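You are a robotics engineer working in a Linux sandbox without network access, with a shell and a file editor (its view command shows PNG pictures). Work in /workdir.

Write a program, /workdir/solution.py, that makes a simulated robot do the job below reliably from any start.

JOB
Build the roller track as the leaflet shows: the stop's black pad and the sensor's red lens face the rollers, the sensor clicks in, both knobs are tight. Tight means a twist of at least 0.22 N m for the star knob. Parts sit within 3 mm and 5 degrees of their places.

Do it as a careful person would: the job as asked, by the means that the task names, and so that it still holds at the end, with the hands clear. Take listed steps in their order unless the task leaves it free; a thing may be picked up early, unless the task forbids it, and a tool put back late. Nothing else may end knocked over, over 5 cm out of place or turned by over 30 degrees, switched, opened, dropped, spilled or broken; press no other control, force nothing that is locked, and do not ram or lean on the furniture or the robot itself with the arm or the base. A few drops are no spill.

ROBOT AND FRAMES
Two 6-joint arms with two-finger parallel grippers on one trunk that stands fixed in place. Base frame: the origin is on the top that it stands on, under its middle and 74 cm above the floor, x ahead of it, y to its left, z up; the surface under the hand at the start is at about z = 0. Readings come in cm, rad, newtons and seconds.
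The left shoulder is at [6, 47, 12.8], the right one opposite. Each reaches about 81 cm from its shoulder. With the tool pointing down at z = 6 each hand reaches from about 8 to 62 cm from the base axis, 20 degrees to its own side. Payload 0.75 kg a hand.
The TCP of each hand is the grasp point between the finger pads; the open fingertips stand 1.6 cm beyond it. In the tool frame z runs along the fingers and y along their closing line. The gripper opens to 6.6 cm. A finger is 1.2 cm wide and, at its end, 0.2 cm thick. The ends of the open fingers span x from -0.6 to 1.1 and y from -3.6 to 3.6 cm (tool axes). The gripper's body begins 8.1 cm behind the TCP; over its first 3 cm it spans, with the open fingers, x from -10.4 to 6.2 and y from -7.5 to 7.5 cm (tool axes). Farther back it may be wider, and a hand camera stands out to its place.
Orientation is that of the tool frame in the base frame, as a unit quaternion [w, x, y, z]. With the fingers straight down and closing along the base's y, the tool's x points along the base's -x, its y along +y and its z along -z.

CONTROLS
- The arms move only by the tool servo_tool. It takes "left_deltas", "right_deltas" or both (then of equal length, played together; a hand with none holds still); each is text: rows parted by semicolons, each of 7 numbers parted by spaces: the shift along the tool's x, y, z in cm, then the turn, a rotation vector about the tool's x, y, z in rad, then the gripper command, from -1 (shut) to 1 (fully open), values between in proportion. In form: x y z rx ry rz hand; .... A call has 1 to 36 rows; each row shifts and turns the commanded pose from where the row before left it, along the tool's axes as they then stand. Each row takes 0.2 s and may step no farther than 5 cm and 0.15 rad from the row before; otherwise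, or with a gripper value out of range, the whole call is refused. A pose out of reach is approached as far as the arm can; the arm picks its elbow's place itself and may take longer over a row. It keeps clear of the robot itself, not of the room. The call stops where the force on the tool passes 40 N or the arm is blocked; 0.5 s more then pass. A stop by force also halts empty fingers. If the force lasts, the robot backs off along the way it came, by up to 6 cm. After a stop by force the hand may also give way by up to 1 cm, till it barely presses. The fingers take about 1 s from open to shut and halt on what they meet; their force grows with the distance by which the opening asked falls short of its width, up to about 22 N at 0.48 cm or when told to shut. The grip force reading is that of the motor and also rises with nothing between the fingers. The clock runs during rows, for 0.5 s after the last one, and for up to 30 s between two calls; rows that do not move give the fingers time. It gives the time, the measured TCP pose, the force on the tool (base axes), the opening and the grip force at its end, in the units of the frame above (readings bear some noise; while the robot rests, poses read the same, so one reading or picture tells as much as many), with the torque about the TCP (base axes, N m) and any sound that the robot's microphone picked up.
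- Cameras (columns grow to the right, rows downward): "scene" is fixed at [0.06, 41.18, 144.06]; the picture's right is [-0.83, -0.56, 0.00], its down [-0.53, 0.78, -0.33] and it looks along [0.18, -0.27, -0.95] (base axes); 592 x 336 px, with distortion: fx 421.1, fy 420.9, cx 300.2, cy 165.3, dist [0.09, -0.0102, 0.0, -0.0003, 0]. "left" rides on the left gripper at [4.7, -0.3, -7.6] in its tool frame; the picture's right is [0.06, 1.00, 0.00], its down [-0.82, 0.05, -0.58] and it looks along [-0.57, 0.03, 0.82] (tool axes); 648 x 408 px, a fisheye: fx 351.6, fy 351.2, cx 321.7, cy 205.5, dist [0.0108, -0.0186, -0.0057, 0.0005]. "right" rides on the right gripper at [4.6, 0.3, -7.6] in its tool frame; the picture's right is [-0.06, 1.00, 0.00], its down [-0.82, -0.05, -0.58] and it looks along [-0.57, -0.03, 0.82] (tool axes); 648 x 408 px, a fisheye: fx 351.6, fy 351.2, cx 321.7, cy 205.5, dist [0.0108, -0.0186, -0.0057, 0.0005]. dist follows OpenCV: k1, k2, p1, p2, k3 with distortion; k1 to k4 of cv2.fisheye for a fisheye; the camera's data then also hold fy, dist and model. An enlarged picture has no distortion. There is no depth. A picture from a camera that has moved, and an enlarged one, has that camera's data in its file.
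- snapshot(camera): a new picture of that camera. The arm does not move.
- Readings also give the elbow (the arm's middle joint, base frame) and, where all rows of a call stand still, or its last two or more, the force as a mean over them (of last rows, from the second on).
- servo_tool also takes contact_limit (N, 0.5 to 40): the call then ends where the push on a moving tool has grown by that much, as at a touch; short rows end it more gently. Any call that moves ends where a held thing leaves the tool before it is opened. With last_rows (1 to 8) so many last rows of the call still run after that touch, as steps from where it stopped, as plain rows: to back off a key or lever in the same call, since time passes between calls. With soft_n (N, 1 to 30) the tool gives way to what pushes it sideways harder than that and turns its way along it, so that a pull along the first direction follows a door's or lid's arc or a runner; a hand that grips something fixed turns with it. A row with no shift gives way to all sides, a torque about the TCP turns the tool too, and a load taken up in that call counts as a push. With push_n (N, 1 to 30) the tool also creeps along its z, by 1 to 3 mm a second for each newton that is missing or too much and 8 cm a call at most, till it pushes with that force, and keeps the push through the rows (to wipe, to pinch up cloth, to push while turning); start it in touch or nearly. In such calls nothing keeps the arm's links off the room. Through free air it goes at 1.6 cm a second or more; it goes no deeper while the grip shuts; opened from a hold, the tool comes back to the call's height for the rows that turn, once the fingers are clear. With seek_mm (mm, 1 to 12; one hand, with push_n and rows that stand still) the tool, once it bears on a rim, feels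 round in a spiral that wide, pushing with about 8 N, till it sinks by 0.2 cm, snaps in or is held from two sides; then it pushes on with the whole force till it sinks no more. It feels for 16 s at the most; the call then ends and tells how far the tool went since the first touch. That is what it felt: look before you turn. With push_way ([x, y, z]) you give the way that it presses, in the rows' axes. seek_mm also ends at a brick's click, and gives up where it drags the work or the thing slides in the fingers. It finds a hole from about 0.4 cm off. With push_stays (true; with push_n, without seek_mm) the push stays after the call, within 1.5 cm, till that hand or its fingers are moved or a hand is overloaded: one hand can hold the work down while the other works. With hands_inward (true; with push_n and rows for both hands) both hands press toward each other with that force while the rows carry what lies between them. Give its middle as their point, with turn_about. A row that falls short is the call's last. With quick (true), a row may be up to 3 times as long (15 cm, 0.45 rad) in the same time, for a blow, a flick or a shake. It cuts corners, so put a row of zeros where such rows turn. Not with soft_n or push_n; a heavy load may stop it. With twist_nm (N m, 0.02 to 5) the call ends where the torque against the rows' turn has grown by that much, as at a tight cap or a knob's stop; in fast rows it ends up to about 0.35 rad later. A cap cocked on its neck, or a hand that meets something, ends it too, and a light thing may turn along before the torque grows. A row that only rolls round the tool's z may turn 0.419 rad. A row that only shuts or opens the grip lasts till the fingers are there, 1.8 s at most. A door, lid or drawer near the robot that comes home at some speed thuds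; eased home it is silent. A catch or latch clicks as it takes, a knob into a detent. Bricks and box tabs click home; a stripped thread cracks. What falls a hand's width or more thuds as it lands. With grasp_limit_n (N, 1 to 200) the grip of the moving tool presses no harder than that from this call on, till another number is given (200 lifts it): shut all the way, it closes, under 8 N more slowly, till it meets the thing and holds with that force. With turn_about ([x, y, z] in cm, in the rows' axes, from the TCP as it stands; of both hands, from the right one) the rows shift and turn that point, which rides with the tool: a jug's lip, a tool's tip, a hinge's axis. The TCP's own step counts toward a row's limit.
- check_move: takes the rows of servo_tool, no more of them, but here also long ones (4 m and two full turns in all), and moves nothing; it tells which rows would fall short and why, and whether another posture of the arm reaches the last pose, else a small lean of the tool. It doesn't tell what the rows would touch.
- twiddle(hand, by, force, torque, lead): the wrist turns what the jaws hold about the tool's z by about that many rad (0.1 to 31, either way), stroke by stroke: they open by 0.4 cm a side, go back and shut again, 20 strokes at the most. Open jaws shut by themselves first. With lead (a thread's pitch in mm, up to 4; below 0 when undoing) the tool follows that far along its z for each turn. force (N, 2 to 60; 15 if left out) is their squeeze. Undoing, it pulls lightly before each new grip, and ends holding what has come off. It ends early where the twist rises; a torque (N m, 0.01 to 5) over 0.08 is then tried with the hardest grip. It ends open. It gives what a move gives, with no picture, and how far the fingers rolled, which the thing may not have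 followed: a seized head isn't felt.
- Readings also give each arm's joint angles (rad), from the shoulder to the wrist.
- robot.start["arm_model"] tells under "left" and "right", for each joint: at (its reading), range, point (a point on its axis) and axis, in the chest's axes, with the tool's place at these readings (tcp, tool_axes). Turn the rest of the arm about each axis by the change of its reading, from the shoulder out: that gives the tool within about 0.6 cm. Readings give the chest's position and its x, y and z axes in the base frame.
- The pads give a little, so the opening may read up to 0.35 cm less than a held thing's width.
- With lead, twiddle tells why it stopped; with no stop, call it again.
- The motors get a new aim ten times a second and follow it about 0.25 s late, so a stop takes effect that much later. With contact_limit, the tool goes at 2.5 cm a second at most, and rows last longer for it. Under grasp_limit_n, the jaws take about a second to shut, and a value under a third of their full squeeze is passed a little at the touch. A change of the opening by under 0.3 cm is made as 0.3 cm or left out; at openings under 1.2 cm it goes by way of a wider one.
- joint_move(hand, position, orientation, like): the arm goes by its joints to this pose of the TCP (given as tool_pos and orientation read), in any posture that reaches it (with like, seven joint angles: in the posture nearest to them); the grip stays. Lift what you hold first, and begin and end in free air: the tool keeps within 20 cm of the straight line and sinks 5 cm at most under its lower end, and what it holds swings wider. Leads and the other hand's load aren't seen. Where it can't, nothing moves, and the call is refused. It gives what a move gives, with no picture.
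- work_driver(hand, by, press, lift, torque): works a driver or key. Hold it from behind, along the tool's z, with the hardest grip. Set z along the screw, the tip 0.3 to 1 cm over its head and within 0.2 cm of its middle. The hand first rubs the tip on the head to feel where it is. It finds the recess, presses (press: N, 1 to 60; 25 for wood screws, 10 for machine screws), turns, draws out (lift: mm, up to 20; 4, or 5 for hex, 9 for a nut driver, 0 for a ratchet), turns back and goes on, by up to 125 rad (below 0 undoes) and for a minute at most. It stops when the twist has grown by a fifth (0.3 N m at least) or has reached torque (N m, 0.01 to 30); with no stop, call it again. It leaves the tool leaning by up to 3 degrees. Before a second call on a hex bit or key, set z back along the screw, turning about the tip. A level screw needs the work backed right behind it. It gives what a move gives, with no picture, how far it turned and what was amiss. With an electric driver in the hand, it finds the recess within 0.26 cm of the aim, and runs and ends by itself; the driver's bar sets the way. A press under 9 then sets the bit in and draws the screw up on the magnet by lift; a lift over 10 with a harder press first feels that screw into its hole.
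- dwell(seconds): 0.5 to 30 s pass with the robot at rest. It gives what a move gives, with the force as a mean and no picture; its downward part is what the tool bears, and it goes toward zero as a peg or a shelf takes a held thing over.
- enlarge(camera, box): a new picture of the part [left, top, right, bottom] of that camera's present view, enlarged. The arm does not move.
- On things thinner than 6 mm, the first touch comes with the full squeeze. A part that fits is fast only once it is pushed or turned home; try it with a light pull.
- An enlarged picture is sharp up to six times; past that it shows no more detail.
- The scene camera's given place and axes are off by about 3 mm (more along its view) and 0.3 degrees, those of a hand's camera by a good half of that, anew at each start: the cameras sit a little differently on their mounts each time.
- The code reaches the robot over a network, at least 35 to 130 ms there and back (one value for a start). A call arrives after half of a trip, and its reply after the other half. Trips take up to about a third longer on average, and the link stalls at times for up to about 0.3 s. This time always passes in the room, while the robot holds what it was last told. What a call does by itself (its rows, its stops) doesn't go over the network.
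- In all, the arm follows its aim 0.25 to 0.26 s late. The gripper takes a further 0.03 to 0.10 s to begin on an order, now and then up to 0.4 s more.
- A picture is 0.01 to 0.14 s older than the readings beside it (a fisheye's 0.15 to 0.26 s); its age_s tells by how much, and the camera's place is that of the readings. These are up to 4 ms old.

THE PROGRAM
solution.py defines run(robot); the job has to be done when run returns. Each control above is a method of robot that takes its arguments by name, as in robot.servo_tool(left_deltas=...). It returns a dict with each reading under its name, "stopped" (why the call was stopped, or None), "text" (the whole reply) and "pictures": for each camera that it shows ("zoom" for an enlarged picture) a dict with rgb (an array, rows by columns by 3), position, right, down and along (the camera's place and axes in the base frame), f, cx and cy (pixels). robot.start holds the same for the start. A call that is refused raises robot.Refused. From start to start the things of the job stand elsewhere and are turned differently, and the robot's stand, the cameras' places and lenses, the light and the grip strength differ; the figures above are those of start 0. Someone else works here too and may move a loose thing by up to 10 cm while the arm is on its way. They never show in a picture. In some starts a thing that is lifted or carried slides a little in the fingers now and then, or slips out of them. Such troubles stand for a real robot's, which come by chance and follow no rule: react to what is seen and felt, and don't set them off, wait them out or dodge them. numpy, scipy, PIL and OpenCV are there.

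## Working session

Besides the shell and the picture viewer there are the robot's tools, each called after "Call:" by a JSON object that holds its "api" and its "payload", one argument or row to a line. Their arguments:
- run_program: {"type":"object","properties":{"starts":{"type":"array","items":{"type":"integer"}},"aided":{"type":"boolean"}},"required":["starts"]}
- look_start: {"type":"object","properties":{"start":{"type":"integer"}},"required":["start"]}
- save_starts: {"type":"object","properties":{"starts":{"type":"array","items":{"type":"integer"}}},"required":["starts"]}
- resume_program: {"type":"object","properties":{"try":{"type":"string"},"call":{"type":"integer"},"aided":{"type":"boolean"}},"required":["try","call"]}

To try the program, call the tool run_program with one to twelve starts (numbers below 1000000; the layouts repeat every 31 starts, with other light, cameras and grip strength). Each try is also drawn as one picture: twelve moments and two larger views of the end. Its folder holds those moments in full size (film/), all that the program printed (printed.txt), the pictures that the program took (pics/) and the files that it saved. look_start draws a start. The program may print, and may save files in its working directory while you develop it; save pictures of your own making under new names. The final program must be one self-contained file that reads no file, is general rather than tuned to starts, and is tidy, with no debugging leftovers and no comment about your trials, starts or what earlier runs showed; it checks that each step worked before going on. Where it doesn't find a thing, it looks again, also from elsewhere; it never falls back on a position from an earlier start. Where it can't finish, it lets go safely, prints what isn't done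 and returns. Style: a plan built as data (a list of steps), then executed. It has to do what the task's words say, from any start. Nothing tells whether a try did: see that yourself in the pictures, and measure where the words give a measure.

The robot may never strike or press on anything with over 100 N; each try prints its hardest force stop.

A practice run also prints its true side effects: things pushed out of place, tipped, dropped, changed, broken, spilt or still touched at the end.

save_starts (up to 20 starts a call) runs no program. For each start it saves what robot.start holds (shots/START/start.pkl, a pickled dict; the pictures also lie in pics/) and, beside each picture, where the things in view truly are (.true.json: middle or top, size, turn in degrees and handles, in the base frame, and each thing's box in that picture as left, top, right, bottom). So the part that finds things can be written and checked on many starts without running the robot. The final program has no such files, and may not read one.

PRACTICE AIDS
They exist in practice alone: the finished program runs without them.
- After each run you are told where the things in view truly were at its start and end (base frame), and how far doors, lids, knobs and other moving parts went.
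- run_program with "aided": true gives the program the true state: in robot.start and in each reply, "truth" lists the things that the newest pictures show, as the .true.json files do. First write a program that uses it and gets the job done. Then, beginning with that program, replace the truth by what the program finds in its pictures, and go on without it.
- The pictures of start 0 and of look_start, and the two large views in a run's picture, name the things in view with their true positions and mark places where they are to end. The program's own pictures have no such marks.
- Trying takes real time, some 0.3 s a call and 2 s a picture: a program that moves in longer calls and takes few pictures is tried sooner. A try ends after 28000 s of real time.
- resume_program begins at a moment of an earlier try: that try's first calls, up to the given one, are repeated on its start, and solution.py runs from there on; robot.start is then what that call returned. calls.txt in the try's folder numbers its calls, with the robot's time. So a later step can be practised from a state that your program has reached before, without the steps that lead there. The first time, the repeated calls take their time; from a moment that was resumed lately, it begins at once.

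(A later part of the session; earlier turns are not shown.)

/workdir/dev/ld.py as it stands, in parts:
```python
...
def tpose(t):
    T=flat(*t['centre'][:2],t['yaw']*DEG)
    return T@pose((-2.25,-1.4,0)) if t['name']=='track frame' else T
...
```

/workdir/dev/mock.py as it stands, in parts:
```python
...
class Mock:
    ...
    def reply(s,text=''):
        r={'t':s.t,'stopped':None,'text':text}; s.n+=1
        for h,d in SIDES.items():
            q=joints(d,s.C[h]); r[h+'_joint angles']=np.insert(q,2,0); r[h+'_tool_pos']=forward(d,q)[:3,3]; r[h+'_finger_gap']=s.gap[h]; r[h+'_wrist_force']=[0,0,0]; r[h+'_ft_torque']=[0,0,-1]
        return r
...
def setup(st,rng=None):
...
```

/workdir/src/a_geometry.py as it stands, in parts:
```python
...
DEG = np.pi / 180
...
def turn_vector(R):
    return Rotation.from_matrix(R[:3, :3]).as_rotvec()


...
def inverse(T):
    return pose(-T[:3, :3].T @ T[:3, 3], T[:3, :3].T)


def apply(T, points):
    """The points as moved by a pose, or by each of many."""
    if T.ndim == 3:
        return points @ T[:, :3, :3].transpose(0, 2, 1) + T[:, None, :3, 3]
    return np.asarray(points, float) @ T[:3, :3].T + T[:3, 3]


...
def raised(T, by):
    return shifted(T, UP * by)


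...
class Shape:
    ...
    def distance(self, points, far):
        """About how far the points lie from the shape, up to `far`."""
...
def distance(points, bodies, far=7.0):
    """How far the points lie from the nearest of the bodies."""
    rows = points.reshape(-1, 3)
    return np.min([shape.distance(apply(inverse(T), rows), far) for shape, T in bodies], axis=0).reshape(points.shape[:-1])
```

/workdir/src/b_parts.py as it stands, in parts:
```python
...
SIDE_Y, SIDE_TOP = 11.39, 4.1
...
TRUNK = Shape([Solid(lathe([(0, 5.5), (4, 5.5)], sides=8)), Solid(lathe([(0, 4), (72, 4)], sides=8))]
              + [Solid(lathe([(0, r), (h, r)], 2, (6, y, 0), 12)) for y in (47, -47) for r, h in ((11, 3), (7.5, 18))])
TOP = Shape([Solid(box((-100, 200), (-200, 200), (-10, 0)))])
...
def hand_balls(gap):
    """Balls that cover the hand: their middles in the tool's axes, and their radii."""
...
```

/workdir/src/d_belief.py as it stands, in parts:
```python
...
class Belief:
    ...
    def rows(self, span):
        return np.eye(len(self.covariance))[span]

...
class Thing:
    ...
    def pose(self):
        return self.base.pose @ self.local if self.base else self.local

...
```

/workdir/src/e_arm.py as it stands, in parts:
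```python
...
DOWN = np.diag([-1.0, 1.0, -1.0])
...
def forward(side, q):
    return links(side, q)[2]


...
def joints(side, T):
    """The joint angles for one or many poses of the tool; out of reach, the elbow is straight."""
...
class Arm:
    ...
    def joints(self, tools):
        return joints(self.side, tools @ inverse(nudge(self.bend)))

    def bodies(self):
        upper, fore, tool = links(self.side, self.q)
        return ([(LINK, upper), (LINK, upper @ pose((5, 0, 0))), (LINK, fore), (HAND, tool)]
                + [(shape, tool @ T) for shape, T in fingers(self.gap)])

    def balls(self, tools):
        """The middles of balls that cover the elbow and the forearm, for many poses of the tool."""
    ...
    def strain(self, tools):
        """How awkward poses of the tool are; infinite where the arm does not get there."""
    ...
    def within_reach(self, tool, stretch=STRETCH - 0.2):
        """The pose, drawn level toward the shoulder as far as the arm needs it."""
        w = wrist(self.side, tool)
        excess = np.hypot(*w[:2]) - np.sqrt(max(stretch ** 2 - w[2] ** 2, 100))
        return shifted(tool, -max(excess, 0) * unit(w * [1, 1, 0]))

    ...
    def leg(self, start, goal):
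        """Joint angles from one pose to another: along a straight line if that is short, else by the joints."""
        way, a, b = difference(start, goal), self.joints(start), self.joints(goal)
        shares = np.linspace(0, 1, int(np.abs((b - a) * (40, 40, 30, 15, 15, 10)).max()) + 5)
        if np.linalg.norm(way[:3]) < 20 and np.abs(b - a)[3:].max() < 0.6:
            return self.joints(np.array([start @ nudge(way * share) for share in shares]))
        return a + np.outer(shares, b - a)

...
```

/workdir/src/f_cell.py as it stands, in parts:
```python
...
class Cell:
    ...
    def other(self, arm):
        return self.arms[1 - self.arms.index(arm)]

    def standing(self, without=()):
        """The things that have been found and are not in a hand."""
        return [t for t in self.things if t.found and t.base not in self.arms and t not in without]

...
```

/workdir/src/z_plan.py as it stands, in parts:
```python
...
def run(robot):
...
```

```bash
cd /workdir && cat src/h_skills.py dev/mock.py dev/mockall.sh dev/hooks.py dev/build.py
```

```text
# --------------------------------------------------------------------------------------
# Taking parts up and setting them down
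# --------------------------------------------------------------------------------------

IN_FINGERS = np.r_[0.2, 0.04, 0.2, 1 * DEG, 2 * DEG, 0.7 * DEG]      # the doubt about a part just grasped
SLIDING = np.array([1, 0, 1, 0, 1, 0])                               # the ways in which the pads leave it free


def find_again(cell, camera, view, things):
    """Finds things that are no longer where they were: first near there in the view, then anywhere."""
    for thing in [t for t in things if t.found]:
        middle = thing.centre[:2]
        for rider in [t for t in cell.things if t.base is thing and thing is not cell.frame] + [thing]:
            rider.lose()
        cell.seek(camera, view, [thing], (middle - 14, middle + 14))
    cell.seek(camera, view, [t for t in cell.missing() if t.kind in (STEEL, BRAKE)])
    raise Setback(f"the {things[0].kind.name} is not where it was")


def inspect(cell, arm, thing, shift):
    """Looks at a thing and its neighbours with the hand's camera. Tells whether it lies about as believed."""
    outline = cell.outline([thing])
    group = [t for t in cell.standing() if t.kind.tint and (t.base is None or t is thing)
             and (t is thing or distance(outline, [t.body]).min() < 6)]
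    for member in [t for t in group if t.base is None and t is not cell.frame]:
        member.loosen(on_bench(shift, shift * 40 / member.kind.shape.radius))
    view, before = cell.picture(arm.camera), thing.pose
    if thing.kind.mix_ups and shift > 0.3:
        cell.sort_out(arm.camera, view, thing)
    seen, missed = cell.measure(arm.camera, view, group)
    if thing.kind in (STEEL, BRAKE) and cell.roller_sort(arm.camera, view, thing) not in (None, thing.kind):
        missed.append(thing)
    if missed or thing not in seen:
        find_again(cell, arm.camera, view, missed or [thing])
    return np.linalg.norm(difference(before, thing.pose)[3:]) < 8 * DEG


def pick(cell, thing, seat):
    """Takes a thing up in the way that suits its seat, and returns the arm that holds it."""
    for _ in range(3):
        transfer = plan_transfer(cell, thing, seat)
        arm, grasp = transfer.arm, transfer.grasp
        cell.park(cell.other(arm))
        arm.set_opening(WIDE)
        if not cell.hover(arm, thing.pose @ grasp.pose, 8, 3):
            cell.view_from(arm, thing.centre, 24)
        if inspect(cell, arm, thing, 0.4):
            break
    arm.set_opening(grasp.width + SLACK)
    cell.travel(arm, arm.within_reach(thing.pose @ grasp.pose @ pose((0, 0, -2.8)), STRETCH - 0.01))
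    inspect(cell, arm, thing, 0.1)
    tool = thing.pose @ grasp.pose
    arm.settle(arm.within_reach(tool @ pose((0, 0, -2.8)), STRETCH), box((-3, 3), (0,), (0,)), 0.3, 2)
    arm.line(tool)
    arm.settle(tool, box((-3, 3), (0,), (0,)), 0.14, 4)
    inspect(cell, arm, thing, 0.05)
    before = inverse(arm.pose) @ thing.pose
    arm.set_opening(0)
    DEV.log("GRIP", thing.kind.name, arm.gap, difference(tool, arm.pose) / ([1] * 3 + [DEG] * 3))  #D
    if abs(arm.gap - grasp.width + 0.08) > 0.35:
        arm.set_opening(grasp.width + SLACK)
        raise Setback(f"the {thing.kind.name} was not grasped")
    # The pads centre the thing between them and square it up; the rest stays as it was seen.
    arm.hold(thing, nudge(difference(pose(), before @ grasp.pose) * SLIDING) @ inverse(grasp.pose), IN_FINGERS)
    arm.line(arm.within_reach(raised(arm.pose, 1.5), STRETCH + 0.15), 0.5)
    arm.line(arm.within_reach(raised(arm.pose, 3)))
    return arm


def withdraw(arm, by=4.0):
    """Draws the open fingers back from what they are around."""
    for share in (0.5, 0.5):
        arm.line(arm.within_reach(arm.pose @ pose((0, 0, -by * share)), STRETCH + 0.15))


def release(arm, place, spread, base=None):
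    thing, arm.held = arm.held, None
    arm.set_opening(min(arm.gap + SLACK, WIDE))
    thing.put(place, spread, base)
    withdraw(arm)
    arm.set_opening(WIDE)


def tool_for(arm, place, height=0.0):
    """The pose of the tool that has the held thing so high above a place."""
    return raised(place, height) @ inverse(arm.held.local)


def sight_load(cell, arm, cameras):
    """Measures how the thing sits in the fingers, and where the frame is beside it. Tells how far the thing has slid."""
    thing, before, frame_shows = arm.held, arm.held.local, []
    thing.loosen(IN_FINGERS * SLIDING)
    for camera in cameras:
        view = cell.picture(camera, None if camera is arm.camera else cell.outline([thing]))
        seen, missed = cell.measure(camera, view, [thing, cell.frame])
        if camera is arm.camera and thing not in seen:
            if not cell.refit(camera, view, thing, 4 * IN_FINGERS * SLIDING):
                raise Setback(f"the {thing.kind.name} is not seen in the fingers")
        frame_shows += [cell.frame in seen] if cell.frame in seen + missed else []
    DEV.log("inhand", thing.local[:3, 3], turn_vector(thing.local) / DEG, "sd", np.sqrt(np.diag(cell.belief.covariance)[thing.span]) / ([1] * 3 + [DEG] * 3))  #D
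    if frame_shows and not any(frame_shows):
        view = cell.picture(arm.camera)
        if not cell.refit(arm.camera, view, cell.frame, on_bench(0.8, 3)):
            find_again(cell, arm.camera, view, [cell.frame])
    return np.abs(apply(before, thing.kind.skin) - apply(thing.local, thing.kind.skin)).max()


def set_down(cell, arm, spot):
    cell.hover(arm, tool_for(arm, spot), up=3)
    sight_load(cell, arm, [arm.camera, cell.scene])
    arm.line(arm.within_reach(tool_for(arm, spot, 1), STRETCH))
    arm.settle(tool_for(arm, spot, 1), apply(arm.held.local, arm.held.kind.skin[:8]), 0.2, 3)
    arm.line(tool_for(arm, spot, -0.2), 0.4, free=False)
    release(arm, spot, on_bench(0.3, 4))


def bring(cell, thing, seat):
    """Gets the thing into a hand that can put it on its seat, and returns that hand's arm."""
    for _ in range(6):
        arm = thing.base if thing.base in cell.arms else pick(cell, thing, seat)
        spot = plan_transfer(cell, thing, seat).spot
        if spot is None:
            return arm
        set_down(cell, arm, spot)
    raise Setback(f"the {thing.kind.name} does not come into a fit grasp")


# --------------------------------------------------------------------------------------
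# Fitting parts to the frame
# --------------------------------------------------------------------------------------

ON_SEAT = np.r_[0.15, 0.15, 0.3, 1.5 * DEG, 1.5 * DEG, 0.7 * DEG]    # the doubt about a part just let go
LEAD = 0.125 / (2 * np.pi)      # how far a knob goes down for each rad
THREAD = 33.0                   # how far it turns from the top of its stud to the rail
STROKE = 240 * DEG
TIGHT = 0.42                    # the twist read at the wrist, in N m, with a margin for its friction


class Seat:
    """A part's pose on the frame.

    `gates` are the heights above it at which the part may catch on its way in, `aim` is how
    closely it has to be lined up, `lean` how far the hand may lean while it puts it there, and
    `roll` how far the hand has to be free to turn.
    """

    def __init__(self, place, gates, aim, lean=55 * DEG, roll=-1.0):
        self.pose, self.gates, self.aim, self.lean, self.roll = place, gates, aim, lean, roll


def handiest(arm, tools, seat):
    """Which of the poses of the tool suits the arm best at this seat."""
    return (arm.strain(tools) + 100 * (arm.side * arm.joints(tools)[:, 5] < seat.roll - 2.35)).argmin()


def line_up(cell, thing, seat):
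    """Holds the part just over its seat. Returns the arm, and the seat's pose turned as the part will lie."""
    top, places = seat.gates[0], np.array([seat.pose @ twin for twin in thing.kind.twins])
    for _ in range(4):
        arm = bring(cell, thing, seat)
        DEV.checkpoint(cell)  #D
        place = places[handiest(arm, tool_for(arm, cell.frame.pose @ places, top + 0.6), seat)]
        goal = cell.frame.pose @ place
        if not cell.hover(arm, tool_for(arm, goal, top + 0.5), up=1.5):
            raise Setback(f"there is no room for the {thing.kind.name} over its place")
        cell.frame.loosen(on_bench(0.08, 0.25))
        slid = sight_load(cell, arm, [arm.camera, cell.scene, cell.other(arm).camera])
        if slid < 0.8 and np.linalg.norm(difference(goal, cell.frame.pose @ place)[:3]) < 0.8:
            break
    tool = tool_for(arm, cell.frame.pose @ place, top + 0.5)
    arm.line(tool)
    arm.settle(tool, apply(thing.local, thing.kind.skin[:8]), seat.aim)
    return arm, place


def lower(cell, arm, seat, place):
    """Lowers the part through its gates, feeling about where it catches."""
    thing, goal = arm.held, cell.frame.pose @ place

    def above(gate):
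        return thing.centre[2] - apply(goal, thing.kind.shape.centre)[2] > gate - 0.25

    for gate in seat.gates:
        if above(gate):
            arm.line(tool_for(arm, goal, max(gate - 0.7, -0.1)), 0.3, free=False)
        DEV.log("gate", gate, difference(goal, thing.pose) / ([1] * 3 + [DEG] * 3), arm.force)  #D
        if above(gate):
            DEV.log("CAUGHT")  #D
            arm.press(8, seek_mm=3)
            DEV.log("sought", difference(goal, thing.pose) / ([1] * 3 + [DEG] * 3), arm.force)  #D
        if above(gate):
            raise Setback(f"the {thing.kind.name} does not go in")


def is_fast(arm):
    """Tries with a light pull whether what the hand holds is fast."""
    low = arm.pose
    arm.line(raised(low, 0.4), 0.3, free=False)
    rise, pull = arm.pose[2, 3] - low[2, 3], -arm.force[2]
    DEV.log("pulled", arm.force, "rise %.2f" % rise)  #D
    arm.line(raised(low, -0.1), 0.3, free=False)
    return rise < 0.12 or rise < 0.25 and pull > 8


def lay_in(cell, thing, seat):
    arm, place = line_up(cell, thing, seat)
    lower(cell, arm, seat, place)
    if arm.aim_known:
        arm.line(tool_for(arm, cell.frame.pose @ place, -0.2), 0.3, free=False)
    DEV.log("down", difference(cell.frame.pose @ place, thing.pose) / ([1] * 3 + [DEG] * 3), arm.force)  #D
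    release(arm, place, ON_SEAT, cell.frame)
    return arm


def click_in(cell, thing, seat):
    arm, place = line_up(cell, thing, seat)
    cell.sounds = ""
    lower(cell, arm, seat, place)
    for force in (15, 22, 30, None):
        if "snap" in cell.sounds or "click" in cell.sounds:
            break
        if not force:
            raise Setback(f"the {thing.kind.name} does not click in")
        arm.press(force)
        DEV.log("pressed", force, difference(cell.frame.pose @ place, thing.pose) / ([1] * 3 + [DEG] * 3), arm.force)  #D
    arm.line(raised(arm.pose, 0.05), free=False)
    release(arm, place, ON_SEAT, cell.frame)
    return arm


def start_thread(cell, knob, seat):
    """Sets the knob on its stud and turns it, till a light pull finds it fast. Returns the arm."""
    for _ in range(5):
        arm, place = line_up(cell, knob, seat)
        arm.line(tool_for(arm, cell.frame.pose @ place, seat.gates[0] - 0.4), 0.3, free=False)
        DEV.log("touch", difference(cell.frame.pose @ place, knob.pose) / ([1] * 3 + [DEG] * 3), arm.force)  #D
        arm.roll(STROKE)
        DEV.log("turned", difference(cell.frame.pose @ place, knob.pose) / ([1] * 3 + [DEG] * 3), arm.force)  #D
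        if is_fast(arm):
            knob.turned, knob.arm = STROKE, arm
            leave_on_stud(cell, arm, knob, seat)
            return arm
        arm.roll(-STROKE)
        arm.line(raised(arm.pose, 1.5), 0.3, free=False)
    raise Setback("the knob does not take to its thread")


def leave_on_stud(cell, arm, knob, seat):
    """Opens the fingers around a knob that is on its thread."""
    yaw, height = heading(inverse(cell.frame.pose) @ arm.pose), max(THREAD - knob.turned, 0) * LEAD
    knob.put(seat.pose @ flat(0, 0, yaw, height), np.r_[0.03, 0.03, 0.05, 0, 0, 4 * DEG], cell.frame)
    arm.held = None
    arm.set_opening(5.2)


def stroke(cell, arm, knob, seat):
    """Grips the knob square and on its axis, and turns it. Tells whether it came tight."""
    tools = np.array([knob.pose @ flat(0, 0, k * np.pi / 3) @ KNOB.grasps[0].pose for k in range(6)])
    best = handiest(arm, tools, seat)
    if np.linalg.norm((tools[best] - arm.pose)[:3, 3]) > 1:
        arm.set_opening(5.2)
        cell.hover(arm, tools[best], 2.5)
        arm.line(tools[best])
    arm.roll(arm.side * (arm.q - arm.joints(tools[best]))[5], 0.35)
    cell.frame.loosen(on_bench(0.15, 0.3))
    cell.measure(arm.camera, cell.picture(arm.camera), [knob, cell.frame])
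    arm.settle(knob.pose @ flat(0, 0, best * np.pi / 3) @ KNOB.grasps[0].pose, box((-1.5, 1.5), (0,), (0,)), 0.1, 3)
    arm.set_opening(0)
    gone, tight = arm.roll(STROKE, 0.3 if knob.turned + STROKE < THREAD - 3 else 0.12, twist_nm=0.15), False
    DEV.log("stroke %.2f total %.1f" % (gone, knob.turned + gone), arm.force, arm.torque, "gap", arm.gap)  #D
    for _ in range(10 if gone < STROKE - 0.1 else 0):
        gone += arm.roll(0.06, 0.02)
        tight = arm.torque @ arm.pose[:3, 2] > TIGHT
        DEV.log("twist %.2f" % (arm.torque @ arm.pose[:3, 2]))  #D
        if tight:
            break
    knob.turned += gone
    leave_on_stud(cell, arm, knob, seat)
    return tight


def screw_on(cell, knob, seat):
    arm = knob.arm if knob.turned else start_thread(cell, knob, seat)
    tight_at = None
    for _ in range(14):
        if stroke(cell, arm, knob, seat):
            if knob.turned > THREAD - 4 or tight_at and knob.turned < tight_at + 0.3:
                withdraw(arm)
                arm.set_opening(WIDE)
                return arm
            tight_at = knob.turned
    raise Setback("the knob does not come tight")


def is_seated(cell, thing, seat):
    """Whether the thing, as last seen, lies on the seat."""
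    if thing.base is not cell.frame:
        return False
    skin = thing.kind.skin if thing.kind not in (STEEL, BRAKE, KNOB) else thing.kind.axis
    off = [np.abs(apply(thing.local, skin) - apply(seat.pose @ twin, skin)).max(axis=0) for twin in thing.kind.twins]
    DEV.log("SEATED?", thing.kind.name, min(off, key=max), thing.local[:3, 3])  #D
    return (np.array(off) < (0.35, 0.35, 0.5)).all(axis=1).any()


def check_seated(cell, arm, thing, seat):
    """Looks at a part that has just been let go; if it seems amiss, from the other cameras too."""
    cell.frame.loosen(on_bench(0.1, 0.3))
    cell.hover(arm, arm.pose, up=5)
    shown = False
    for camera in (arm.camera, cell.scene, cell.other(arm).camera):
        view = cell.picture(camera, None if camera is arm.camera else cell.outline([thing]))
        shown |= thing in cell.measure(camera, view, [thing, cell.frame])[0]
        if shown and is_seated(cell, thing, seat):
            return
    if not shown and not cell.refit(arm.camera, cell.picture(arm.camera), thing, 4 * ON_SEAT):
        thing.lose()
    raise Setback(f"the {thing.kind.name} does not lie in its place")
exec(open('/workdir/dev/ld.py').read())
import io,traceback
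NAMES={'track frame':FRAME,'roller cradle':CRADLE,'steel roller':STEEL,'brake roller':BRAKE,'end stop':STOP,'guide rail':GUIDE,'star knob':KNOB,'photo sensor':SENSOR,'leaflet':LEAFLET}
class Mock:
    class Refused(Exception): pass
    def __init__(s,st):
        s.start=pickle.load(open(f'/workdir/shots/{st}/start.pkl','rb')); s.t=0; s.cell=None; s.n=0
        s.C={h:forward(d,np.delete(s.start[h+'_joint angles'],2)) for h,d in SIDES.items()}; s.gap={h:6.6 for h in SIDES}
    def reply(s,text=''):
        r={'t':s.t,'stopped':None,'text':text}; s.n+=1
        for h,d in SIDES.items():
            q=joints(d,s.C[h]); r[h+'_joint angles']=np.insert(q,2,0); r[h+'_tool_pos']=forward(d,q)[:3,3]; r[h+'_finger_gap']=s.gap[h]; r[h+'_wrist_force']=[0,0,0]; r[h+'_ft_torque']=[0,0,-1]
        return r
    def dwell(s,seconds): s.t+=seconds; return s.reply()
    def joint_move(s,hand,position,orientation,like): s.C[hand]=pose(position,q2R(orientation)); return s.reply()
    def twiddle(s,hand,**k): s.gap[hand]=4.1; return s.reply(TW)
    def servo_tool(s,**k):
        for h,d in SIDES.items():
            if h+'_deltas' not in k: continue
            rows=np.array([[float(v) for v in r.split()] for r in k[h+'_deltas'].split(';')]); assert len(rows)<=36
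            if 'twist_nm' in k and len(rows)>30: rows=rows[:-6]
            for r in rows:
                assert np.linalg.norm(r[:3])<5 and (np.linalg.norm(r[3:6])<.15 or np.abs(r[:5]).max()<1e-4 and abs(r[5])<.419),r
                s.C[h]=s.C[h]@nudge(r[:6]); s.t+=.2
                if np.linalg.norm(wrist(d,s.C[h]))>60.55: return s.reply('out of reach')
            g=(r[6]+1)*3.3
            if g>0: s.gap[h]=g
            elif s.gap[h]>0:
                a=[a for a in s.cell.arms if a.name==h][0]
                if not a.held:
                    t=min(s.cell.standing(),key=lambda t:np.linalg.norm(t.centre-a.pose[:3,3])*(1 if t.kind.grasps else 99)-(3 if t.kind is GUIDE else 0)); s.gap[h]=t.kind.grasps[0].width-.1
        s.t+=.5; r=s.reply('heard: snap' if 'push_n' in k else '')
        return r
TW='the twist rose'
def setup(st,rng=None):
    TR=json.load(open(f'/workdir/shots/{st}/pics/000_scene.true.json'))['things']; R=Mock(st)
    def survey(c):
        R.cell=c
        for a in c.arms: a.sag*=0; a.friction*=0; a.take_aim()
        for a in c.arms: c.park(a)
        for t in TR:
            K=NAMES[t['name']]; T=tpose(t); x=[x for x in c.things if x.kind is K and not x.found][0]
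            if K in(STEEL,BRAKE): T=raised(T,2.2)
            if K is SENSOR: T=T@K.rests[0]
            if K is LEAFLET: T=T@flat(0,0,np.pi/2)
            if rng is not None and K is not LEAFLET: T=shifted(T,np.r_[rng.normal(0,.1,2),0])
            x.put(T,np.zeros(6))
        for x in c.things:
            if x.kind is LEAFLET and not x.found: x.put(flat(69,0,0),np.zeros(6))
            if x.kind is BENCH: x.put(flat(80,c.frame.centre[1]-63,0),np.zeros(6))
    Cell.survey=survey; Cell.picture=lambda *a,**k:None; Cell.measure=lambda s,c,v,t,*a,**k:(list(t),[]); Cell.sort_out=lambda *a,**k:None; Cell.roller_sort=lambda *a:None; globals()['is_fast']=lambda a:True; globals()['print']=lambda *a,**k:None if len(a)==1 else __builtins__.print(*a,**k)
    return R
if __name__=='__main__':
  for st in map(int,sys.argv[1:]):
    DEV.f=io.StringIO(); DEV.calls=0; DEV.opt={'steps':range(12),'mock':1}; DEV.save=lambda:None; t0=time.time(); R=setup(st)
    try: run(R)
    except Exception: print(st); traceback.print_exc(limit=-3)
    L=DEV.f.getvalue(); open(f'/tmp/mock{st}.log','w').write(L)
    P=[l.split(' ',2)[2] for l in L.split('\n') if ' plan ' in l]
    import re
    out=[]; 
    for blk in L.split('==== STEP')[1:]:
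        p=[l for l in blk.split('\n') if ' plan ' in l][:1]
        e=re.findall(r"\('(\w)\w+', \d+, '(\w+)'",p[0]) if p else []
        out.append('/'.join(a[0].upper()+a[1]+'+'+b[1] for a,b in zip(e[::2],e[1::2]))+('!' if 'SETBACK' in blk else ''))
    print(st,'%.0fs %d calls cpu %.0f'%(R.t,R.n,time.time()-t0),' '.join(out),set(re.findall('SETBACK (.*)',L)))
cd /workdir; export OMP_NUM_THREADS=1 OPENBLAS_NUM_THREADS=1
timeout 500 python3 dev/mock.py 0 1 2 3 4 5 6 7 > /tmp/m1 2>&1 & timeout 500 python3 dev/mock.py 8 9 10 11 12 13 14 15 > /tmp/m2 2>&1; wait; cat /tmp/m1 /tmp/m2 | cut -c1-330 | head -${1:-24}
import os,pickle,time,json
import numpy as np, cv2
np.set_printoptions(precision=2,suppress=True,linewidth=220)
class Dev:
    def __init__(s,G): s.G=G; s.f=None; s.n=0; s.t=0; s.calls=0; s.pic=0; s.truth={}; s.moves=[]; s.t0=time.time(); s.keep=True
    def log(s,*a):
        if s.f is None: s.f=open('dev.log','w')
        print('%d|%.0f'%(s.calls,s.t),*a,file=s.f,flush=True)
    def called(s,cell,name,args,r):
        s.calls+=1; s.t=r.get('t',s.t); s.cell=cell
        if r.get('pictures'): s.pic+=1
        if r.get('truth'): s.truth=r['truth']
        extra=[l for l in r['text'].split('\n') if not l.startswith(('left_','right_','t:','chest','taken')) and 'joints allow' not in l and 'times; it has' not in l]
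        if extra or r.get('stopped'): s.log('  >>',name,{k:v for k,v in args.items() if 'deltas' not in k},r.get('stopped'),'|'.join(extra)[:500])
    def moved(s,arm,goal,way,run,free,r):
        s.moves.append((arm.name,goal,arm.read,arm.aim,way,run,free,arm.held and arm.held.kind.name,arm.force,s.calls))
        if len(s.moves)%20==0: s.save()
    def save(s): pickle.dump(s.moves,open('moves.pkl','wb'))
    def err(s,t):
        G=s.G; names={'frame':'track frame','cradle':'roller cradle','sensor':'photo sensor'}
        tr=s.truth['things'] if isinstance(s.truth,dict) and 'things' in s.truth else s.truth
        c=[x for x in tr or [] if isinstance(x,dict) and x.get('name')==names.get(t.kind.name,t.kind.name)]
        if not c: return ''
        p=G['apply'](t.pose,(2.25,1.4,3.2)) if t.kind.name=='frame' else t.centre
        x=min(c,key=lambda x:np.linalg.norm(x['centre']-p)); return 'e'+str(np.round(p-x['centre'],2))
    def fitted(s,cell,eye,things,fit,tag=''):
        G=s.G; s.n+=1; v=fit.view; P=fit.poses; out=[]
        for k,t in enumerate(things):
            d=G['difference'](G['inverse'](fit.start[0])@fit.start[k+1],G['inverse'](P[0])@P[k+1])
            out.append('%s m%.2f n%.0f d%.2f/%.1f %s'%(t.kind.name,fit.match[k],fit.shown[k],np.linalg.norm(d[:3]),np.degrees(np.linalg.norm(d[3:])),s.err(t)))
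        s.log('fit#%d'%s.n,tag,eye.name,'z' if not v.fisheye and not any(v.dist) else '','x%.1f'%np.linalg.norm(fit.x),' ; '.join(out))
        im=np.ascontiguousarray(v.rgb).copy()
        for _,e,_ in fit.edges():
            o,st=e.search(2.5)
            for p,oo,ss in zip(e.pixels,o,st):
                c=(0,255,0) if ss>0 and abs(oo)<1.2 else (255,0,255) if ss==0 else (255,128,0)
                cv2.circle(im,tuple(int(x) for x in p*16),10,c,-1,cv2.LINE_AA,4)
        os.makedirs('fits',exist_ok=True); cv2.imwrite('fits/%03d.jpg'%s.n,im[...,::-1],[1,92])
        if s.keep:
            kinds={id(K.shape):n for n,K in G.items() if isinstance(K,G['Kind'])}; kinds.update({id(S):n for n,S in G.items() if isinstance(S,G['Shape'])}); kinds.update({id(S):k for k,S in G['FINGERS'].items()})
            nm=lambda B:[(kinds[id(a)],b) for a,b in B]
            vv={k:x for k,x in v.__dict__.items() if k not in('image','rgb')}
            pickle.dump(dict(view=vv,png=cv2.imencode('.png',v.rgb)[1],start=fit.start,shapes=[kinds[id(x)] for x in fit.shapes],root=fit.root,x=fit.x,others=nm(fit.others),riders=nm(fit.riders),eye=eye.name,truth=s.truth),open('fits/%03d.pkl'%s.n,'wb'))
    def state(s,cell):
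        for a in cell.arms: s.log(a.name,'off',np.degrees(a.offsets),'sd',np.degrees(np.sqrt(np.diag(cell.belief.covariance)[a.offset_span])),'sag',np.degrees(a.sag),'fr',np.degrees(a.friction))
        for t in cell.things:
            if t.found: s.log('  ',t.kind.name,t.centre,'%.0f'%np.degrees(s.G['heading'](t.pose)),s.err(t))
        s.log('real %.0fs cpu %.0fs pics %d'%(time.time()-s.t0,time.process_time(),s.pic)); s.save()
    def _names(s): return {id(v):k for k,v in s.G.items() if isinstance(v,(s.G['Kind'],s.G['Shape'])) or isinstance(v,type) and v.__module__==s.G['Kind'].__module__}
    def checkpoint(s,cell):
        if s.opt.get('mock'): return
        N=s._names(); N[id(cell.robot)]='robot'
        class P(pickle.Pickler):
            def persistent_id(p,o): return N.get(id(o))
            def reducer_override(p,o):
                if isinstance(o,s.G['View']): return (object.__new__,(type(o),),{k:v for k,v in o.__dict__.items() if k not in('rgb','image')})
                if id(type(o)) in N and not isinstance(o,(type,tuple)): return (object.__new__,(type(o),),o.__dict__)
                return NotImplemented
        os.makedirs('cp',exist_ok=True); P(open('cp/%d.pkl'%s.calls,'wb')).dump(cell)
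    def restore(s,robot):
        if 'resume' not in s.opt: return None
        import glob
        run,call=s.opt['resume']
        class U(pickle.Unpickler):
            def persistent_load(p,n): return robot if n=='robot' else s.G[n]
        s.calls=call; cell=U(open(glob.glob('/workdir/runs/%s/cp/%d.pkl'%(run,call))[0],'rb')).load(); return cell
    def peek(s,cell,arm):
        if s.opt.get('mock') or not s.opt.get('peek'): return
        cell.picture(cell.other(arm).camera,cell.outline([arm.held]))
        tr=s.truth['things'] if isinstance(s.truth,dict) and 'things' in s.truth else s.truth
        s.log('PEEK',[(x['name'],x['centre'],x['yaw'],x['tilt']) for x in tr or [] if x['name'] in('star knob','guide rail','track frame','photo sensor') and x['centre'][2]>2])
import glob,sys,re
final='--final' in sys.argv
src=''.join(open(f).read().rstrip('\n')+'\n\n\n' for f in sorted(glob.glob('/workdir/src/*.py'))).rstrip('\n')+'\n'
if final:
    src=''.join(l for l in src.splitlines(True) if not l.rstrip().endswith('#D')).replace('  #F\n','\n'); assert 'DEV' not in src
else:
    src=''.join(l for l in src.splitlines(True) if not l.rstrip().endswith('#F'))
    opts=[a for a in sys.argv[1:] if '=' in a]
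    src=src.replace('DEG = np.pi / 180\n','import sys; sys.path.insert(0,"/workdir/dev"); import hooks; DEV=hooks.Dev(globals()); DEV.opt=dict(%s)\nDEG = np.pi / 180\n'%','.join(opts),1)
open('/workdir/solution.py','w').write(src); compile(src,'solution.py','exec'); print(len(src.splitlines()),'lines')
```

```bash
cd /workdir && nproc && free -g | head -2 && cat dev/sub.py dev/lg.sh && python3 - <<'E'
import re
s=open('dev/mock.py').read()
s=s.replace("            if 'twist_nm' in k and len(rows)>30: rows=rows[:-6]\n","            stop='twist_nm' in k and len(rows)>30\n            if stop: rows=rows[:-6]\n")
s=s.replace("        s.t+=.5; r=s.reply('heard: snap' if 'push_n' in k else '')\n","        s.t+=.5; r=s.reply('heard: snap' if 'push_n' in k else '')\n        if stop: r['stopped']='twist'\n")
open('dev/mock.py','w').write(s)
E
bash dev/mockall.sh 60
```

```text
2
               total        used        free      shared  buff/cache   available
Mem:               3           0           3           0           0           3
def sub(p,*pairs):
    p='/workdir/'+p; s=open(p).read()
    for a,b in zip(pairs[::2],pairs[1::2]):
        assert s.count(a)>=1,(p,a); s=s.replace(a,b)
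    open(p,'w').write(s)
def cut(p,a,b,new):
    p='/workdir/'+p; s=open(p).read(); i=s.index(a); j=s.index(b,i) if b else len(s); open(p,'w').write(s[:i]+new+s[j:])
#!/bin/bash
# lg.sh RUN [pattern] [width]
for d in /workdir/runs/$1*; do echo "## $d"; grep -E "${2:-STEP|GRIP|gate|down|SEATED|CAUGHT|sought|>>|SETB|real|pressed|touch|turned|pulled|PEEK|NOT F}" $d/dev.log | sed -E "s/'push_way': \[[^]]*\]//; s/\|stopped in row.*//; s/; the commanded pose is now the measured one//; s/left joints allow.*//" | cut -c1-${3:-210}; done
0 610s 295 calls cpu 6  L0+0 L0+0 R0+0 R0+0 R0+0 L0+0 R0+0 R6+6/R0+0 L0+0 R5+6 L0+0 L1+0  set()
1 715s 329 calls cpu 12  L0+0 R0+0 L0+0 R0+0 R0+0 L0+0 R1+1 R1+1/L6+8 R3+3/L2+1 L0+3 L0+0 L1+2/R0+0  set()
2 629s 305 calls cpu 10  L0+0 L0+0 R0+0 R0+0 R0+0 L0+0 R0+0 R0+0/R4+8/R0+0 R1+2 L0+0 L1+0 L0+0  set()
3 629s 307 calls cpu 15  L0+0 L0+0 R0+1 R0+0 R0+0 L0+1 R0+0 R2+0/R6+6/R0+0 R3+3 L0+0 L1+2 L0+0  set()
4 661s 314 calls cpu 7  L0+0 R0+0 L1+0 R0+0 L0+1 R0+0 R0+0 R1+1/R5+9 R0+0 L0+0 L0+0/R0+0 L0+0  set()
5 744s 345 calls cpu 58  L0+0 L0+0 R0+0 R0+0 R0+0 L0+0/R0+0 R0+0 R1+1/L6+8/R0+0 L1+4 R0+0 L0+0/R0+0 L4+0  set()
6 668s 313 calls cpu 9  R0+0 L0+0 R0+0 L0+0 R0+1 L0+0 R1+0/L2+0! L0+0 R0+0/L5+8 L0+0 R4+3 L0+0 L0+0  {'the left hand has no clear way'}
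7 649s 321 calls cpu 39  L0+0 L0+0 R0+0 R0+0 R0+0 L0+0/R0+0 R0+0 R6+6/R0+0 R0+0 L2+0 L0+0/R0+0 L0+0  set()
8 646s 311 calls cpu 12  L0+0 L0+0 R0+1 R1+1 R0+0 L0+1 R0+0 R3+0/R4+8/R0+1! R0+1 R3+5 L0+0 L0+2 L6+0  {'the right hand has no clear way'}
9 605s 291 calls cpu 5  L0+0 L0+0 R0+1 R0+0 R0+0 L0+0 R1+0 R5+6/R0+0 L3+3 L0+0 L0+0 L0+0  set()
10 625s 306 calls cpu 13  L0+0 L0+0 R0+1 R0+0 R0+0 L0+0 R0+0 R0+0/R4+8/R0+1 R3+3 L0+0 L0+2 L2+0  set()
11 648s 318 calls cpu 28  L0+0 L0+0 R0+0 R0+0 R0+0 L0+2/R0+0 R0+0 R5+6/R1+0 R0+0 L0+0 L1+1/R0+0 L1+0  set()
12 654s 309 calls cpu 7  R0+0 L0+0 R0+0 L0+1 R0+0 L1+2 R1+0 R7+6/L0+0 L0+0 R1+0 L0+0 L1+1/R0+0  set()
13 608s 291 calls cpu 6  L0+1 R0+0 L0+0 R1+0 R0+0 L0+0 R2+0 R8+11 R3+1 L0+0 L1+2/R0+0 L0+0  set()
14 670s 313 calls cpu 12  L0+0 R0+0 L1+0 R0+0 R0+0 L0+0 R2+0 R4+6/L6+8 L0+0 R1+1 L0+0 L2+1/R0+0  set()
15 374s 191 calls cpu 7  L0+0 L0+0 R0+0 R0+0 R0+0 L1+4 R1+0 R0+0/R7+5 L0+0 R1+1! R0+1! R0+1! R0+1! R0+1! R0+1! R0+1! R0+1!  {'there is no room for the guide rail over its place'}
```

```bash
cd /workdir && grep -B8 -A6 SETBACK /tmp/mock6.log | cut -c1-220; echo; grep -B8 -A6 SETBACK /tmp/mock8.log | cut -c1-220; echo;  grep -m1 -B12 -A6 SETBACK /tmp/mock15.log | cut -c1-220; cat dev/ld.py
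```

```text
125|273   >> servo_tool {} None 
125|273 settled 0.00
126|274   >> servo_tool {} None 
126|274 GRIP end stop 1.5999999999999999 [ 0.  0.  0.  0.  0. -0.]
127|275   >> servo_tool {} None 
128|276   >> servo_tool {} None 
128|276 plan end stop [('left', 36, '0', [12.0, -13.0]), ('left', 36, '0', [43.0, 5.0])]
128|276 travel left [42.62  4.77 11.02] routes [-2.11 -1.97 -1.27 -1.15 -3.74 -3.37 -3.81 -3.83 -3.81] 0.22 2.01
128|276 SETBACK the left hand has no clear way
128|276 ==== STEP end stop in its slot 1
129|278   >> servo_tool {} None 
130|280   >> servo_tool {} None 
131|281   >> servo_tool {} None 
132|283   >> servo_tool {} None 
132|283 plan end stop [('left', 36, '0', [12.0, -11.0]), ('left', 36, '0', [43.0, 5.0])]

147|301 settled 0.01
148|302   >> servo_tool {} None 
149|303   >> servo_tool {} None 
150|304   >> servo_tool {} None 
151|306   >> servo_tool {} None 
152|307   >> servo_tool {} None 
152|307 plan sensor [('right', 26, '0', [16.0, -9.0]), ('right', 26, '1', [49.0, -7.0])]
152|307 travel right [17.84 -8.67 15.19] routes [-2.68 -2.41 -2.69 -2.48 -2.44 -2.69 -2.42 -1.72 -3.73] 0.24 2.50
152|307 SETBACK the right hand has no clear way
152|307 ==== STEP sensor clicked in 1
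153|308   >> servo_tool {} None 
154|310   >> servo_tool {} None 
155|311   >> servo_tool {} None 
156|313   >> servo_tool {} None 
156|313 plan sensor [('right', 26, '0', [16.0, -9.0]), ('right', 26, '1', [49.0, -7.0])]

176|344   >> servo_tool {} None 
177|345   >> servo_tool {} None 
177|345 travel right [ 59.86 -49.12   4.6 ] routes [0.15] 2.50 1.45
178|347   >> servo_tool {} None 
178|347 settled 0.00
179|348   >> servo_tool {} None 
179|348 settled 0.00
180|349   >> servo_tool {} None 
180|349 GRIP guide rail 1.9 [ 0.  0. -0.  0.  0.  0.]
181|351   >> servo_tool {} None 
182|352   >> servo_tool {} None 
182|352 plan guide rail [('right', 108, '0', [60.0, -48.0]), ('right', 108, '1', [11.0, -3.0])]
182|352 SETBACK there is no room for the guide rail over its place
182|352 ==== STEP guide rail 2 on its pins 1
182|352 plan guide rail [('right', 108, '0', [60.0, -48.0]), ('right', 108, '1', [11.0, -3.0])]
182|352 SETBACK there is no room for the guide rail over its place
182|352 ==== STEP guide rail 2 on its pins 2
182|352 plan guide rail [('right', 108, '0', [60.0, -48.0]), ('right', 108, '1', [11.0, -3.0])]
182|352 SETBACK there is no room for the guide rail over its place
import glob,json,pickle,sys,os,time
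sys.path.insert(0,"/workdir/dev"); import hooks; DEV=hooks.Dev(globals()); DEV.opt={}; DEV.f=sys.stdout
for _f in sorted(glob.glob('/workdir/src/*.py')): exec(compile(''.join('\n' if l.rstrip().endswith('#F') else l for l in open(_f)),_f,'exec'))
np.set_printoptions(precision=2,suppress=True,linewidth=170)
def q2R(q): return Rotation.from_quat([q[1],q[2],q[3],q[0]]).as_matrix()
def overlay(view,edges,scale=2,search=2.5):
    im=cv2.resize(view.rgb,None,fx=scale,fy=scale,interpolation=cv2.INTER_CUBIC)
    for e in edges:
        if not len(e) or e.view is not view: continue
        o,s=e.search(search)
        for p,n,oo,ss in zip(e.pixels,e.across,o,s):
            c=(0,255,0) if ss>0 and abs(oo)<1.2 else (255,0,255) if ss==0 else (255,128,0)
            cv2.circle(im,tuple(int(v) for v in ((p+.5)*scale-.5)*16),12,c,-1,cv2.LINE_AA,4)
    return im
def show(ims,cols=2,out='a'):
    w=max(i.shape[1] for i in ims); h=max(i.shape[0] for i in ims); M=np.zeros((h*((len(ims)+cols-1)//cols),w*cols,3),np.uint8)
    for k,i in enumerate(ims): M[k//cols*h:k//cols*h+i.shape[0],k%cols*w:k%cols*w+i.shape[1]]=i
    cv2.imwrite(f'/workdir/pics/{out}.png',M[...,::-1])
def tpose(t):
    T=flat(*t['centre'][:2],t['yaw']*DEG)
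    return T@pose((-2.25,-1.4,0)) if t['name']=='track frame' else T
def loadfit(run,n):
    d=pickle.load(open(glob.glob(f'/workdir/runs/{run}*/fits/{n:03d}.pkl')[0],'rb')); v=View.__new__(View); v.__dict__.update(d['view'])
    v.rgb=cv2.imdecode(d['png'],1); v.image=cv2.GaussianBlur(v.rgb.astype(np.float32),(0,0),0.7)
    def sh(n):
        x=FINGERS[n] if isinstance(n,int) else globals()[n]
        return x.shape if isinstance(x,Kind) else x
    f=Fit(v,d['start'][0],[(sh(a),b) for a,b in zip(d['shapes'],d['start'][1:])],np.eye(len(d['root'])),[(sh(a),b) for a,b in d['others']],[(sh(a),b) for a,b in d['riders']])
    f.root=d['root']; f.x=np.zeros(len(d['x'])); f.x0=d['x']; f.d=d; return f
def ov(f,scale=1): return overlay(f.view,[e for _,e,_ in f.edges()],scale)
def parfit(fits,make,P,steps,rounds=2):
    """coordinate search on shape parameters for the summed score"""
    def val(P):
        S=make(P); t=0
        for f in fits: f.shapes[0]=S; x=f.x.copy(); f.refine((4,3)); t+=f.match[0]; f.xn=f.x; f.x=x
        return t/len(fits)
    best=val(P)
    for s in steps:
      for r in range(rounds):
        for k in P:
            for d in (s,-s):
                Q=dict(P); Q[k]+=d; v=val(Q)
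                if v>best:
                    best,P=v,Q
                    for f in fits: f.x=f.xn
                    break
      print(s,round(best,3),{k:round(v,3) for k,v in P.items()})
    val(P); return P
def loadcell(run,call):
    import glob
    G=globals()
    class U(pickle.Unpickler):
        def persistent_load(p,n): return None if n=='robot' else G[n]
    return U(open(glob.glob('/workdir/runs/%s*/cp/%d.pkl'%(run,call))[0],'rb')).load()
def why(c,arm,tool,gap,without=()):
    pts,r=hand_balls(gap); P=np.vstack([apply(tool,pts),arm.balls(tool[None])[0]]); r=np.r_[r,np.full(6,6.)]
    for n,b in [('top',(TOP,pose())),('trunk',(TRUNK,pose()))]+[(t.kind.name,t.body) for t in c.standing(without)]+[('other',b) for b in c.other(arm).bodies()]:
        d=distance(P,[b],8.5)-r
        if d.min()<1.5: print('   ',n,'%.2f'%d.min(),d.argmin(),len(d),P[d.argmin()])
```

```bash
cd /workdir && cat > dev/t_mockdbg.py <<'E'
import sys
src=open('/workdir/dev/mock.py').read().split("if __name__")[0]; exec(src)
st=int(sys.argv[1]); DEV.f=io.StringIO(); DEV.opt={'steps':range(12),'mock':1}; DEV.save=lambda:None
R=setup(st); P=__builtins__.print
class Halt(BaseException): pass
def whyl(c,arm,tool,gap):
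    pts,r=hand_balls(gap); n0=len(pts)
    if arm.held: pts=np.vstack([pts,apply(arm.held.local,arm.held.kind.skin)]); r=np.r_[r,np.zeros(len(pts)-len(r))]
    n1=len(pts); Q=np.vstack([apply(tool,pts),arm.balls(tool[None])[0]]); r=np.r_[r,np.full(6,6.)]; out=[]
    for n,b in [('top',(TOP,pose())),('trunk',(TRUNK,pose()))]+[(t.kind.name,t.body) for t in c.standing()]+[('other',b) for b in c.other(arm).bodies()]:
        d=distance(Q,[b],8.5)-r; k=d.argmin()
        if d.min()<0.6: out.append('%s %.2f %s %s'%(n,d.min(),'hand' if k<n0 else 'held' if k<n1 else 'arm%d'%(k-n1),Q[k].round(1)))
    return out
ot=Cell.travel
def tr(s,arm,goal):
    try: return ot(s,arm,goal)
    except Setback as e:
        P(e,'from',arm.pose[:3,3],turn_vector(arm.pose@inverse(pose(rotation=DOWN)))/DEG,arm.q,'to',goal[:3,3],arm.joints(goal))
        for h in (0,12,24):
            P('height',h); vias=[arm.within_reach(raised(T,max(h-T[2,3],0)),56) for T in (arm.pose,goal) if h]
            S=[arm.pose]+vias+[goal]
            for a,b in zip(S,S[1:]):
                for q in arm.leg(a,b)[::4]:
                    T=forward(arm.side,q); w=whyl(s,arm,T,arm.opening or arm.gap)
                    if w: P('   ',T[:3,3].round(1),w)
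        raise Halt
Cell.travel=tr
oh=Cell.hover
def hv(s,arm,tool,back=0.,up=0.):
    r=oh(s,arm,tool,back,up)
    if not r and arm.held:
        for share in (1,.8,1.3,.6,1.7,.4,.2):
            goal=arm.within_reach(raised(tool@pose((0,0,-back*share)),up*share)); P(share,arm.strain(goal),arm.joints(goal),whyl(s,arm,goal,arm.gap))
        raise Halt
    return r
Cell.hover=hv
try: run(R)
except Halt: pass
E
for s in 6 8 15; do echo "#### $s"; OMP_NUM_THREADS=1 python3 dev/t_mockdbg.py $s | cut -c1-200 | head -50; done
```

```text
#### 6
the left hand has no clear way from [ 11.89 -13.18   9.42] [ -6.55  -8.53 -74.8 ] [ 1.48  0.89  0.61 -0.03  1.47  0.17] to [42.62  4.77 11.02] [ 0.81  0.69  0.92  0.14  1.43 -0.95]
height 0
    [ 11.9 -13.2   9.4] ['trunk 0.22 arm4 [ 9.9  2.4 28. ]']
    [ 16.6 -12.    9.6] ['frame 0.37 held [15.5 -2.6  4.8]']
    [25.5 -8.5 10. ] ['frame -0.11 held [24.5 -3.5  5.2]']
    [33.5 -3.7 10.4] ['frame 0.34 held [34.3 -4.9  5.5]']
height 12
    [ 11.9 -13.2   9.4] ['trunk 0.22 arm4 [ 9.9  2.4 28. ]']
    [ 11.8 -12.   10.1] ['trunk 0.12 arm4 [ 9.8  3.6 29.2]']
    [ 11.7 -10.9  10.8] ['trunk 0.50 arm4 [ 9.7  4.7 30.3]']
    [11.6 -9.7 11.5] ['trunk 0.46 arm5 [10.2 -0.3 31.2]']
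    [11.5 -8.9 12. ] ['trunk 0.13 hand [ 3.4 -3.6 22.9]']
height 24
    [ 11.9 -13.2   9.4] ['trunk 0.22 arm4 [ 9.9  2.4 28. ]']
    [ 11.7 -11.4  12. ] ['trunk 0.17 arm4 [ 9.8  4.2 30.7]']
    [11.6 -9.6 14.5] ['trunk 0.45 arm5 [10.1 -0.1 33.7]']
    [11.4 -7.8 17. ] ['trunk -0.69 hand [ 3.3 -2.5 27.9]']
    [11.3 -6.  19.6] ['trunk -1.67 hand [ 3.1 -0.7 30.5]']
    [11.1 -4.2 22.1] ['trunk -1.83 hand [ 3.   1.1 33. ]']
    [11.  -2.9 24. ] ['trunk -1.35 hand [ 3.   1.9 32. ]']
#### 8
1 7.716356449008246 [ 1.73  0.25  2.05 -0.99  1.1   2.14] ['trunk 0.11 hand [ 1.8 -4.9 11.2]']
0.8 7.749066033989302 [ 1.73  0.26  2.05 -0.99  1.09  2.16] ['trunk 0.11 hand [ 1.8 -4.9 10.6]']
1.3 7.669332992303767 [ 1.73  0.23  2.04 -0.98  1.11  2.12] ['trunk 0.11 hand [ 1.8 -4.9 12.1]']
0.6 7.782865010414649 [ 1.73  0.28  2.06 -1.    1.08  2.18] ['trunk 0.11 hand [ 1.8 -4.9 10. ]']
1.7 7.610421203849549 [ 1.73  0.21  2.03 -0.96  1.14  2.08] ['trunk 0.11 hand [ 1.8 -4.9 13.3]']
0.4 7.817750731277837 [ 1.73  0.29  2.06 -1.01  1.07  2.2 ] ['trunk 0.11 hand [ 1.8 -4.9  9.4]']
0.2 7.855285540651942 [ 1.73  0.31  2.06 -1.02  1.06  2.22] ['top 0.60 held [15.9 -7.9  0.6]', 'trunk 0.11 hand [ 1.8 -4.9  8.8]']
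#### 15
1 0.9995605652587476 [ 1.45  0.15  1.85  0.05  0.8  -0.13] ['trunk 0.22 hand [ 4.1 -2.9 19.9]']
0.8 0.9996535622711585 [ 1.45  0.15  1.86  0.05  0.79 -0.13] ['trunk 0.22 hand [ 4.1 -2.9 19.6]']
1.3 0.999427238955781 [ 1.45  0.14  1.84  0.05  0.81 -0.13] ['trunk 0.22 hand [ 4.1 -2.9 20.3]']
0.6 0.999750022335748 [ 1.45  0.16  1.86  0.05  0.78 -0.13] ['trunk 0.22 hand [ 4.1 -2.9 19.3]']
1.7 0.9992602640138574 [ 1.45  0.13  1.83  0.05  0.83 -0.13] ['trunk 0.22 hand [ 4.1 -2.9 20.9]']
0.4 0.9998501028955631 [ 1.45  0.16  1.87  0.05  0.77 -0.13] ['trunk 0.22 hand [ 4.1 -2.9 19. ]']
0.2 0.9999539702762559 [ 1.45  0.16  1.87  0.05  0.76 -0.13] ['trunk 0.22 hand [ 4.1 -2.9 18.7]']
```

```bash
cd /workdir && cat > /tmp/t.py <<'E'
exec(open('/workdir/dev/ld.py').read())
for st in range(16):
    TR=json.load(open(f'/workdir/shots/{st}/pics/000_scene.true.json'))['things']
    t=[t for t in TR if t['name']=='track frame'][0]; T=tpose(t)
    s=[apply(T,(0,y,0))[:2] for y in (SIDE_Y,-SIDE_Y)]
    print(st,T[:2,3],'%.0f'%t['yaw'],s,'%.1f'%min(np.linalg.norm(s,axis=1)),'sensor',apply(T,(13.7,14.1,0))[:2])
E
python3 /tmp/t.py; ls runs
```

```text
0 [27.2   5.73] -82 [array([38.48,  7.32]), array([15.92,  4.15])] 16.5 sensor [43.07 -5.87]
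1 [24.68  2.52] -3 [array([25.28, 13.89]), array([24.08, -8.85])] 25.7 sensor [39.1  15.88]
2 [27.66  4.73] -89 [array([39.05,  4.92]), array([16.27,  4.53])] 16.9 sensor [42.   -8.73]
3 [32.04  4.37] -91 [array([43.43,  4.18]), array([20.65,  4.57])] 21.2 sensor [45.9  -9.57]
4 [29.11 -4.67] -162 [array([ 32.63, -15.51]), array([25.59,  6.16])] 26.3 sensor [ 20.43 -22.32]
5 [30.86 -4.56] -94 [array([42.22, -5.35]), array([19.5 , -3.76])] 19.9 sensor [ 43.97 -19.21]
6 [26.74  7.71] -10 [array([28.72, 18.93]), array([24.76, -3.5 ])] 25.0 sensor [42.68 19.22]
7 [29.76 -5.97] -89 [array([41.15, -5.78]), array([18.37, -6.17])] 19.4 sensor [ 44.1  -19.43]
8 [34.12  5.9 ] -88 [array([45.51,  6.3 ]), array([22.74,  5.5 ])] 23.4 sensor [48.69 -7.3 ]
9 [31.9   7.55] -90 [array([43.29,  7.55]), array([20.51,  7.55])] 21.9 sensor [46.   -6.15]
10 [33.26  6.24] -94 [array([44.62,  5.45]), array([21.9 ,  7.04])] 23.0 sensor [46.37 -8.41]
11 [26.44 -4.84] -83 [array([37.74, -3.45]), array([15.13, -6.23])] 16.4 sensor [ 42.1  -16.72]
12 [23.74 -9.6 ] -5 [array([24.73,  1.75]), array([ 22.74, -20.95])] 24.8 sensor [38.61  3.25]
13 [30.29 -1.37] -174 [array([ 31.48, -12.7 ]), array([29.1 ,  9.96])] 30.8 sensor [ 18.14 -16.83]
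14 [25.55  1.27] -16 [array([28.69, 12.22]), array([22.41, -9.67])] 24.4 sensor [42.61 11.05]
15 [22.04 -2.93] -91 [array([33.43, -3.12]), array([10.65, -2.73])] 11.0 sensor [ 35.9  -16.87]
002_start0
003_start0
004_start0
005_start1
005_start10
005_start11
005_start12
005_start2
005_start3
005_start4
005_start5
005_start6
005_start7
005_start8
005_start9
006_start12
006_start3
006_start4
007_start0
008_start11
008_start12
008_start13
008_start15
008_start2
008_start3
008_start4
008_start5
008_start6
008_start7
008_start8
008_start9
009_start3
010_start2
010_start3
011_start2
012_start3
013_start3
014_start3
015_start3
016_start3
017_start12
017_start3
017_start4
018_start3
019_start3
```

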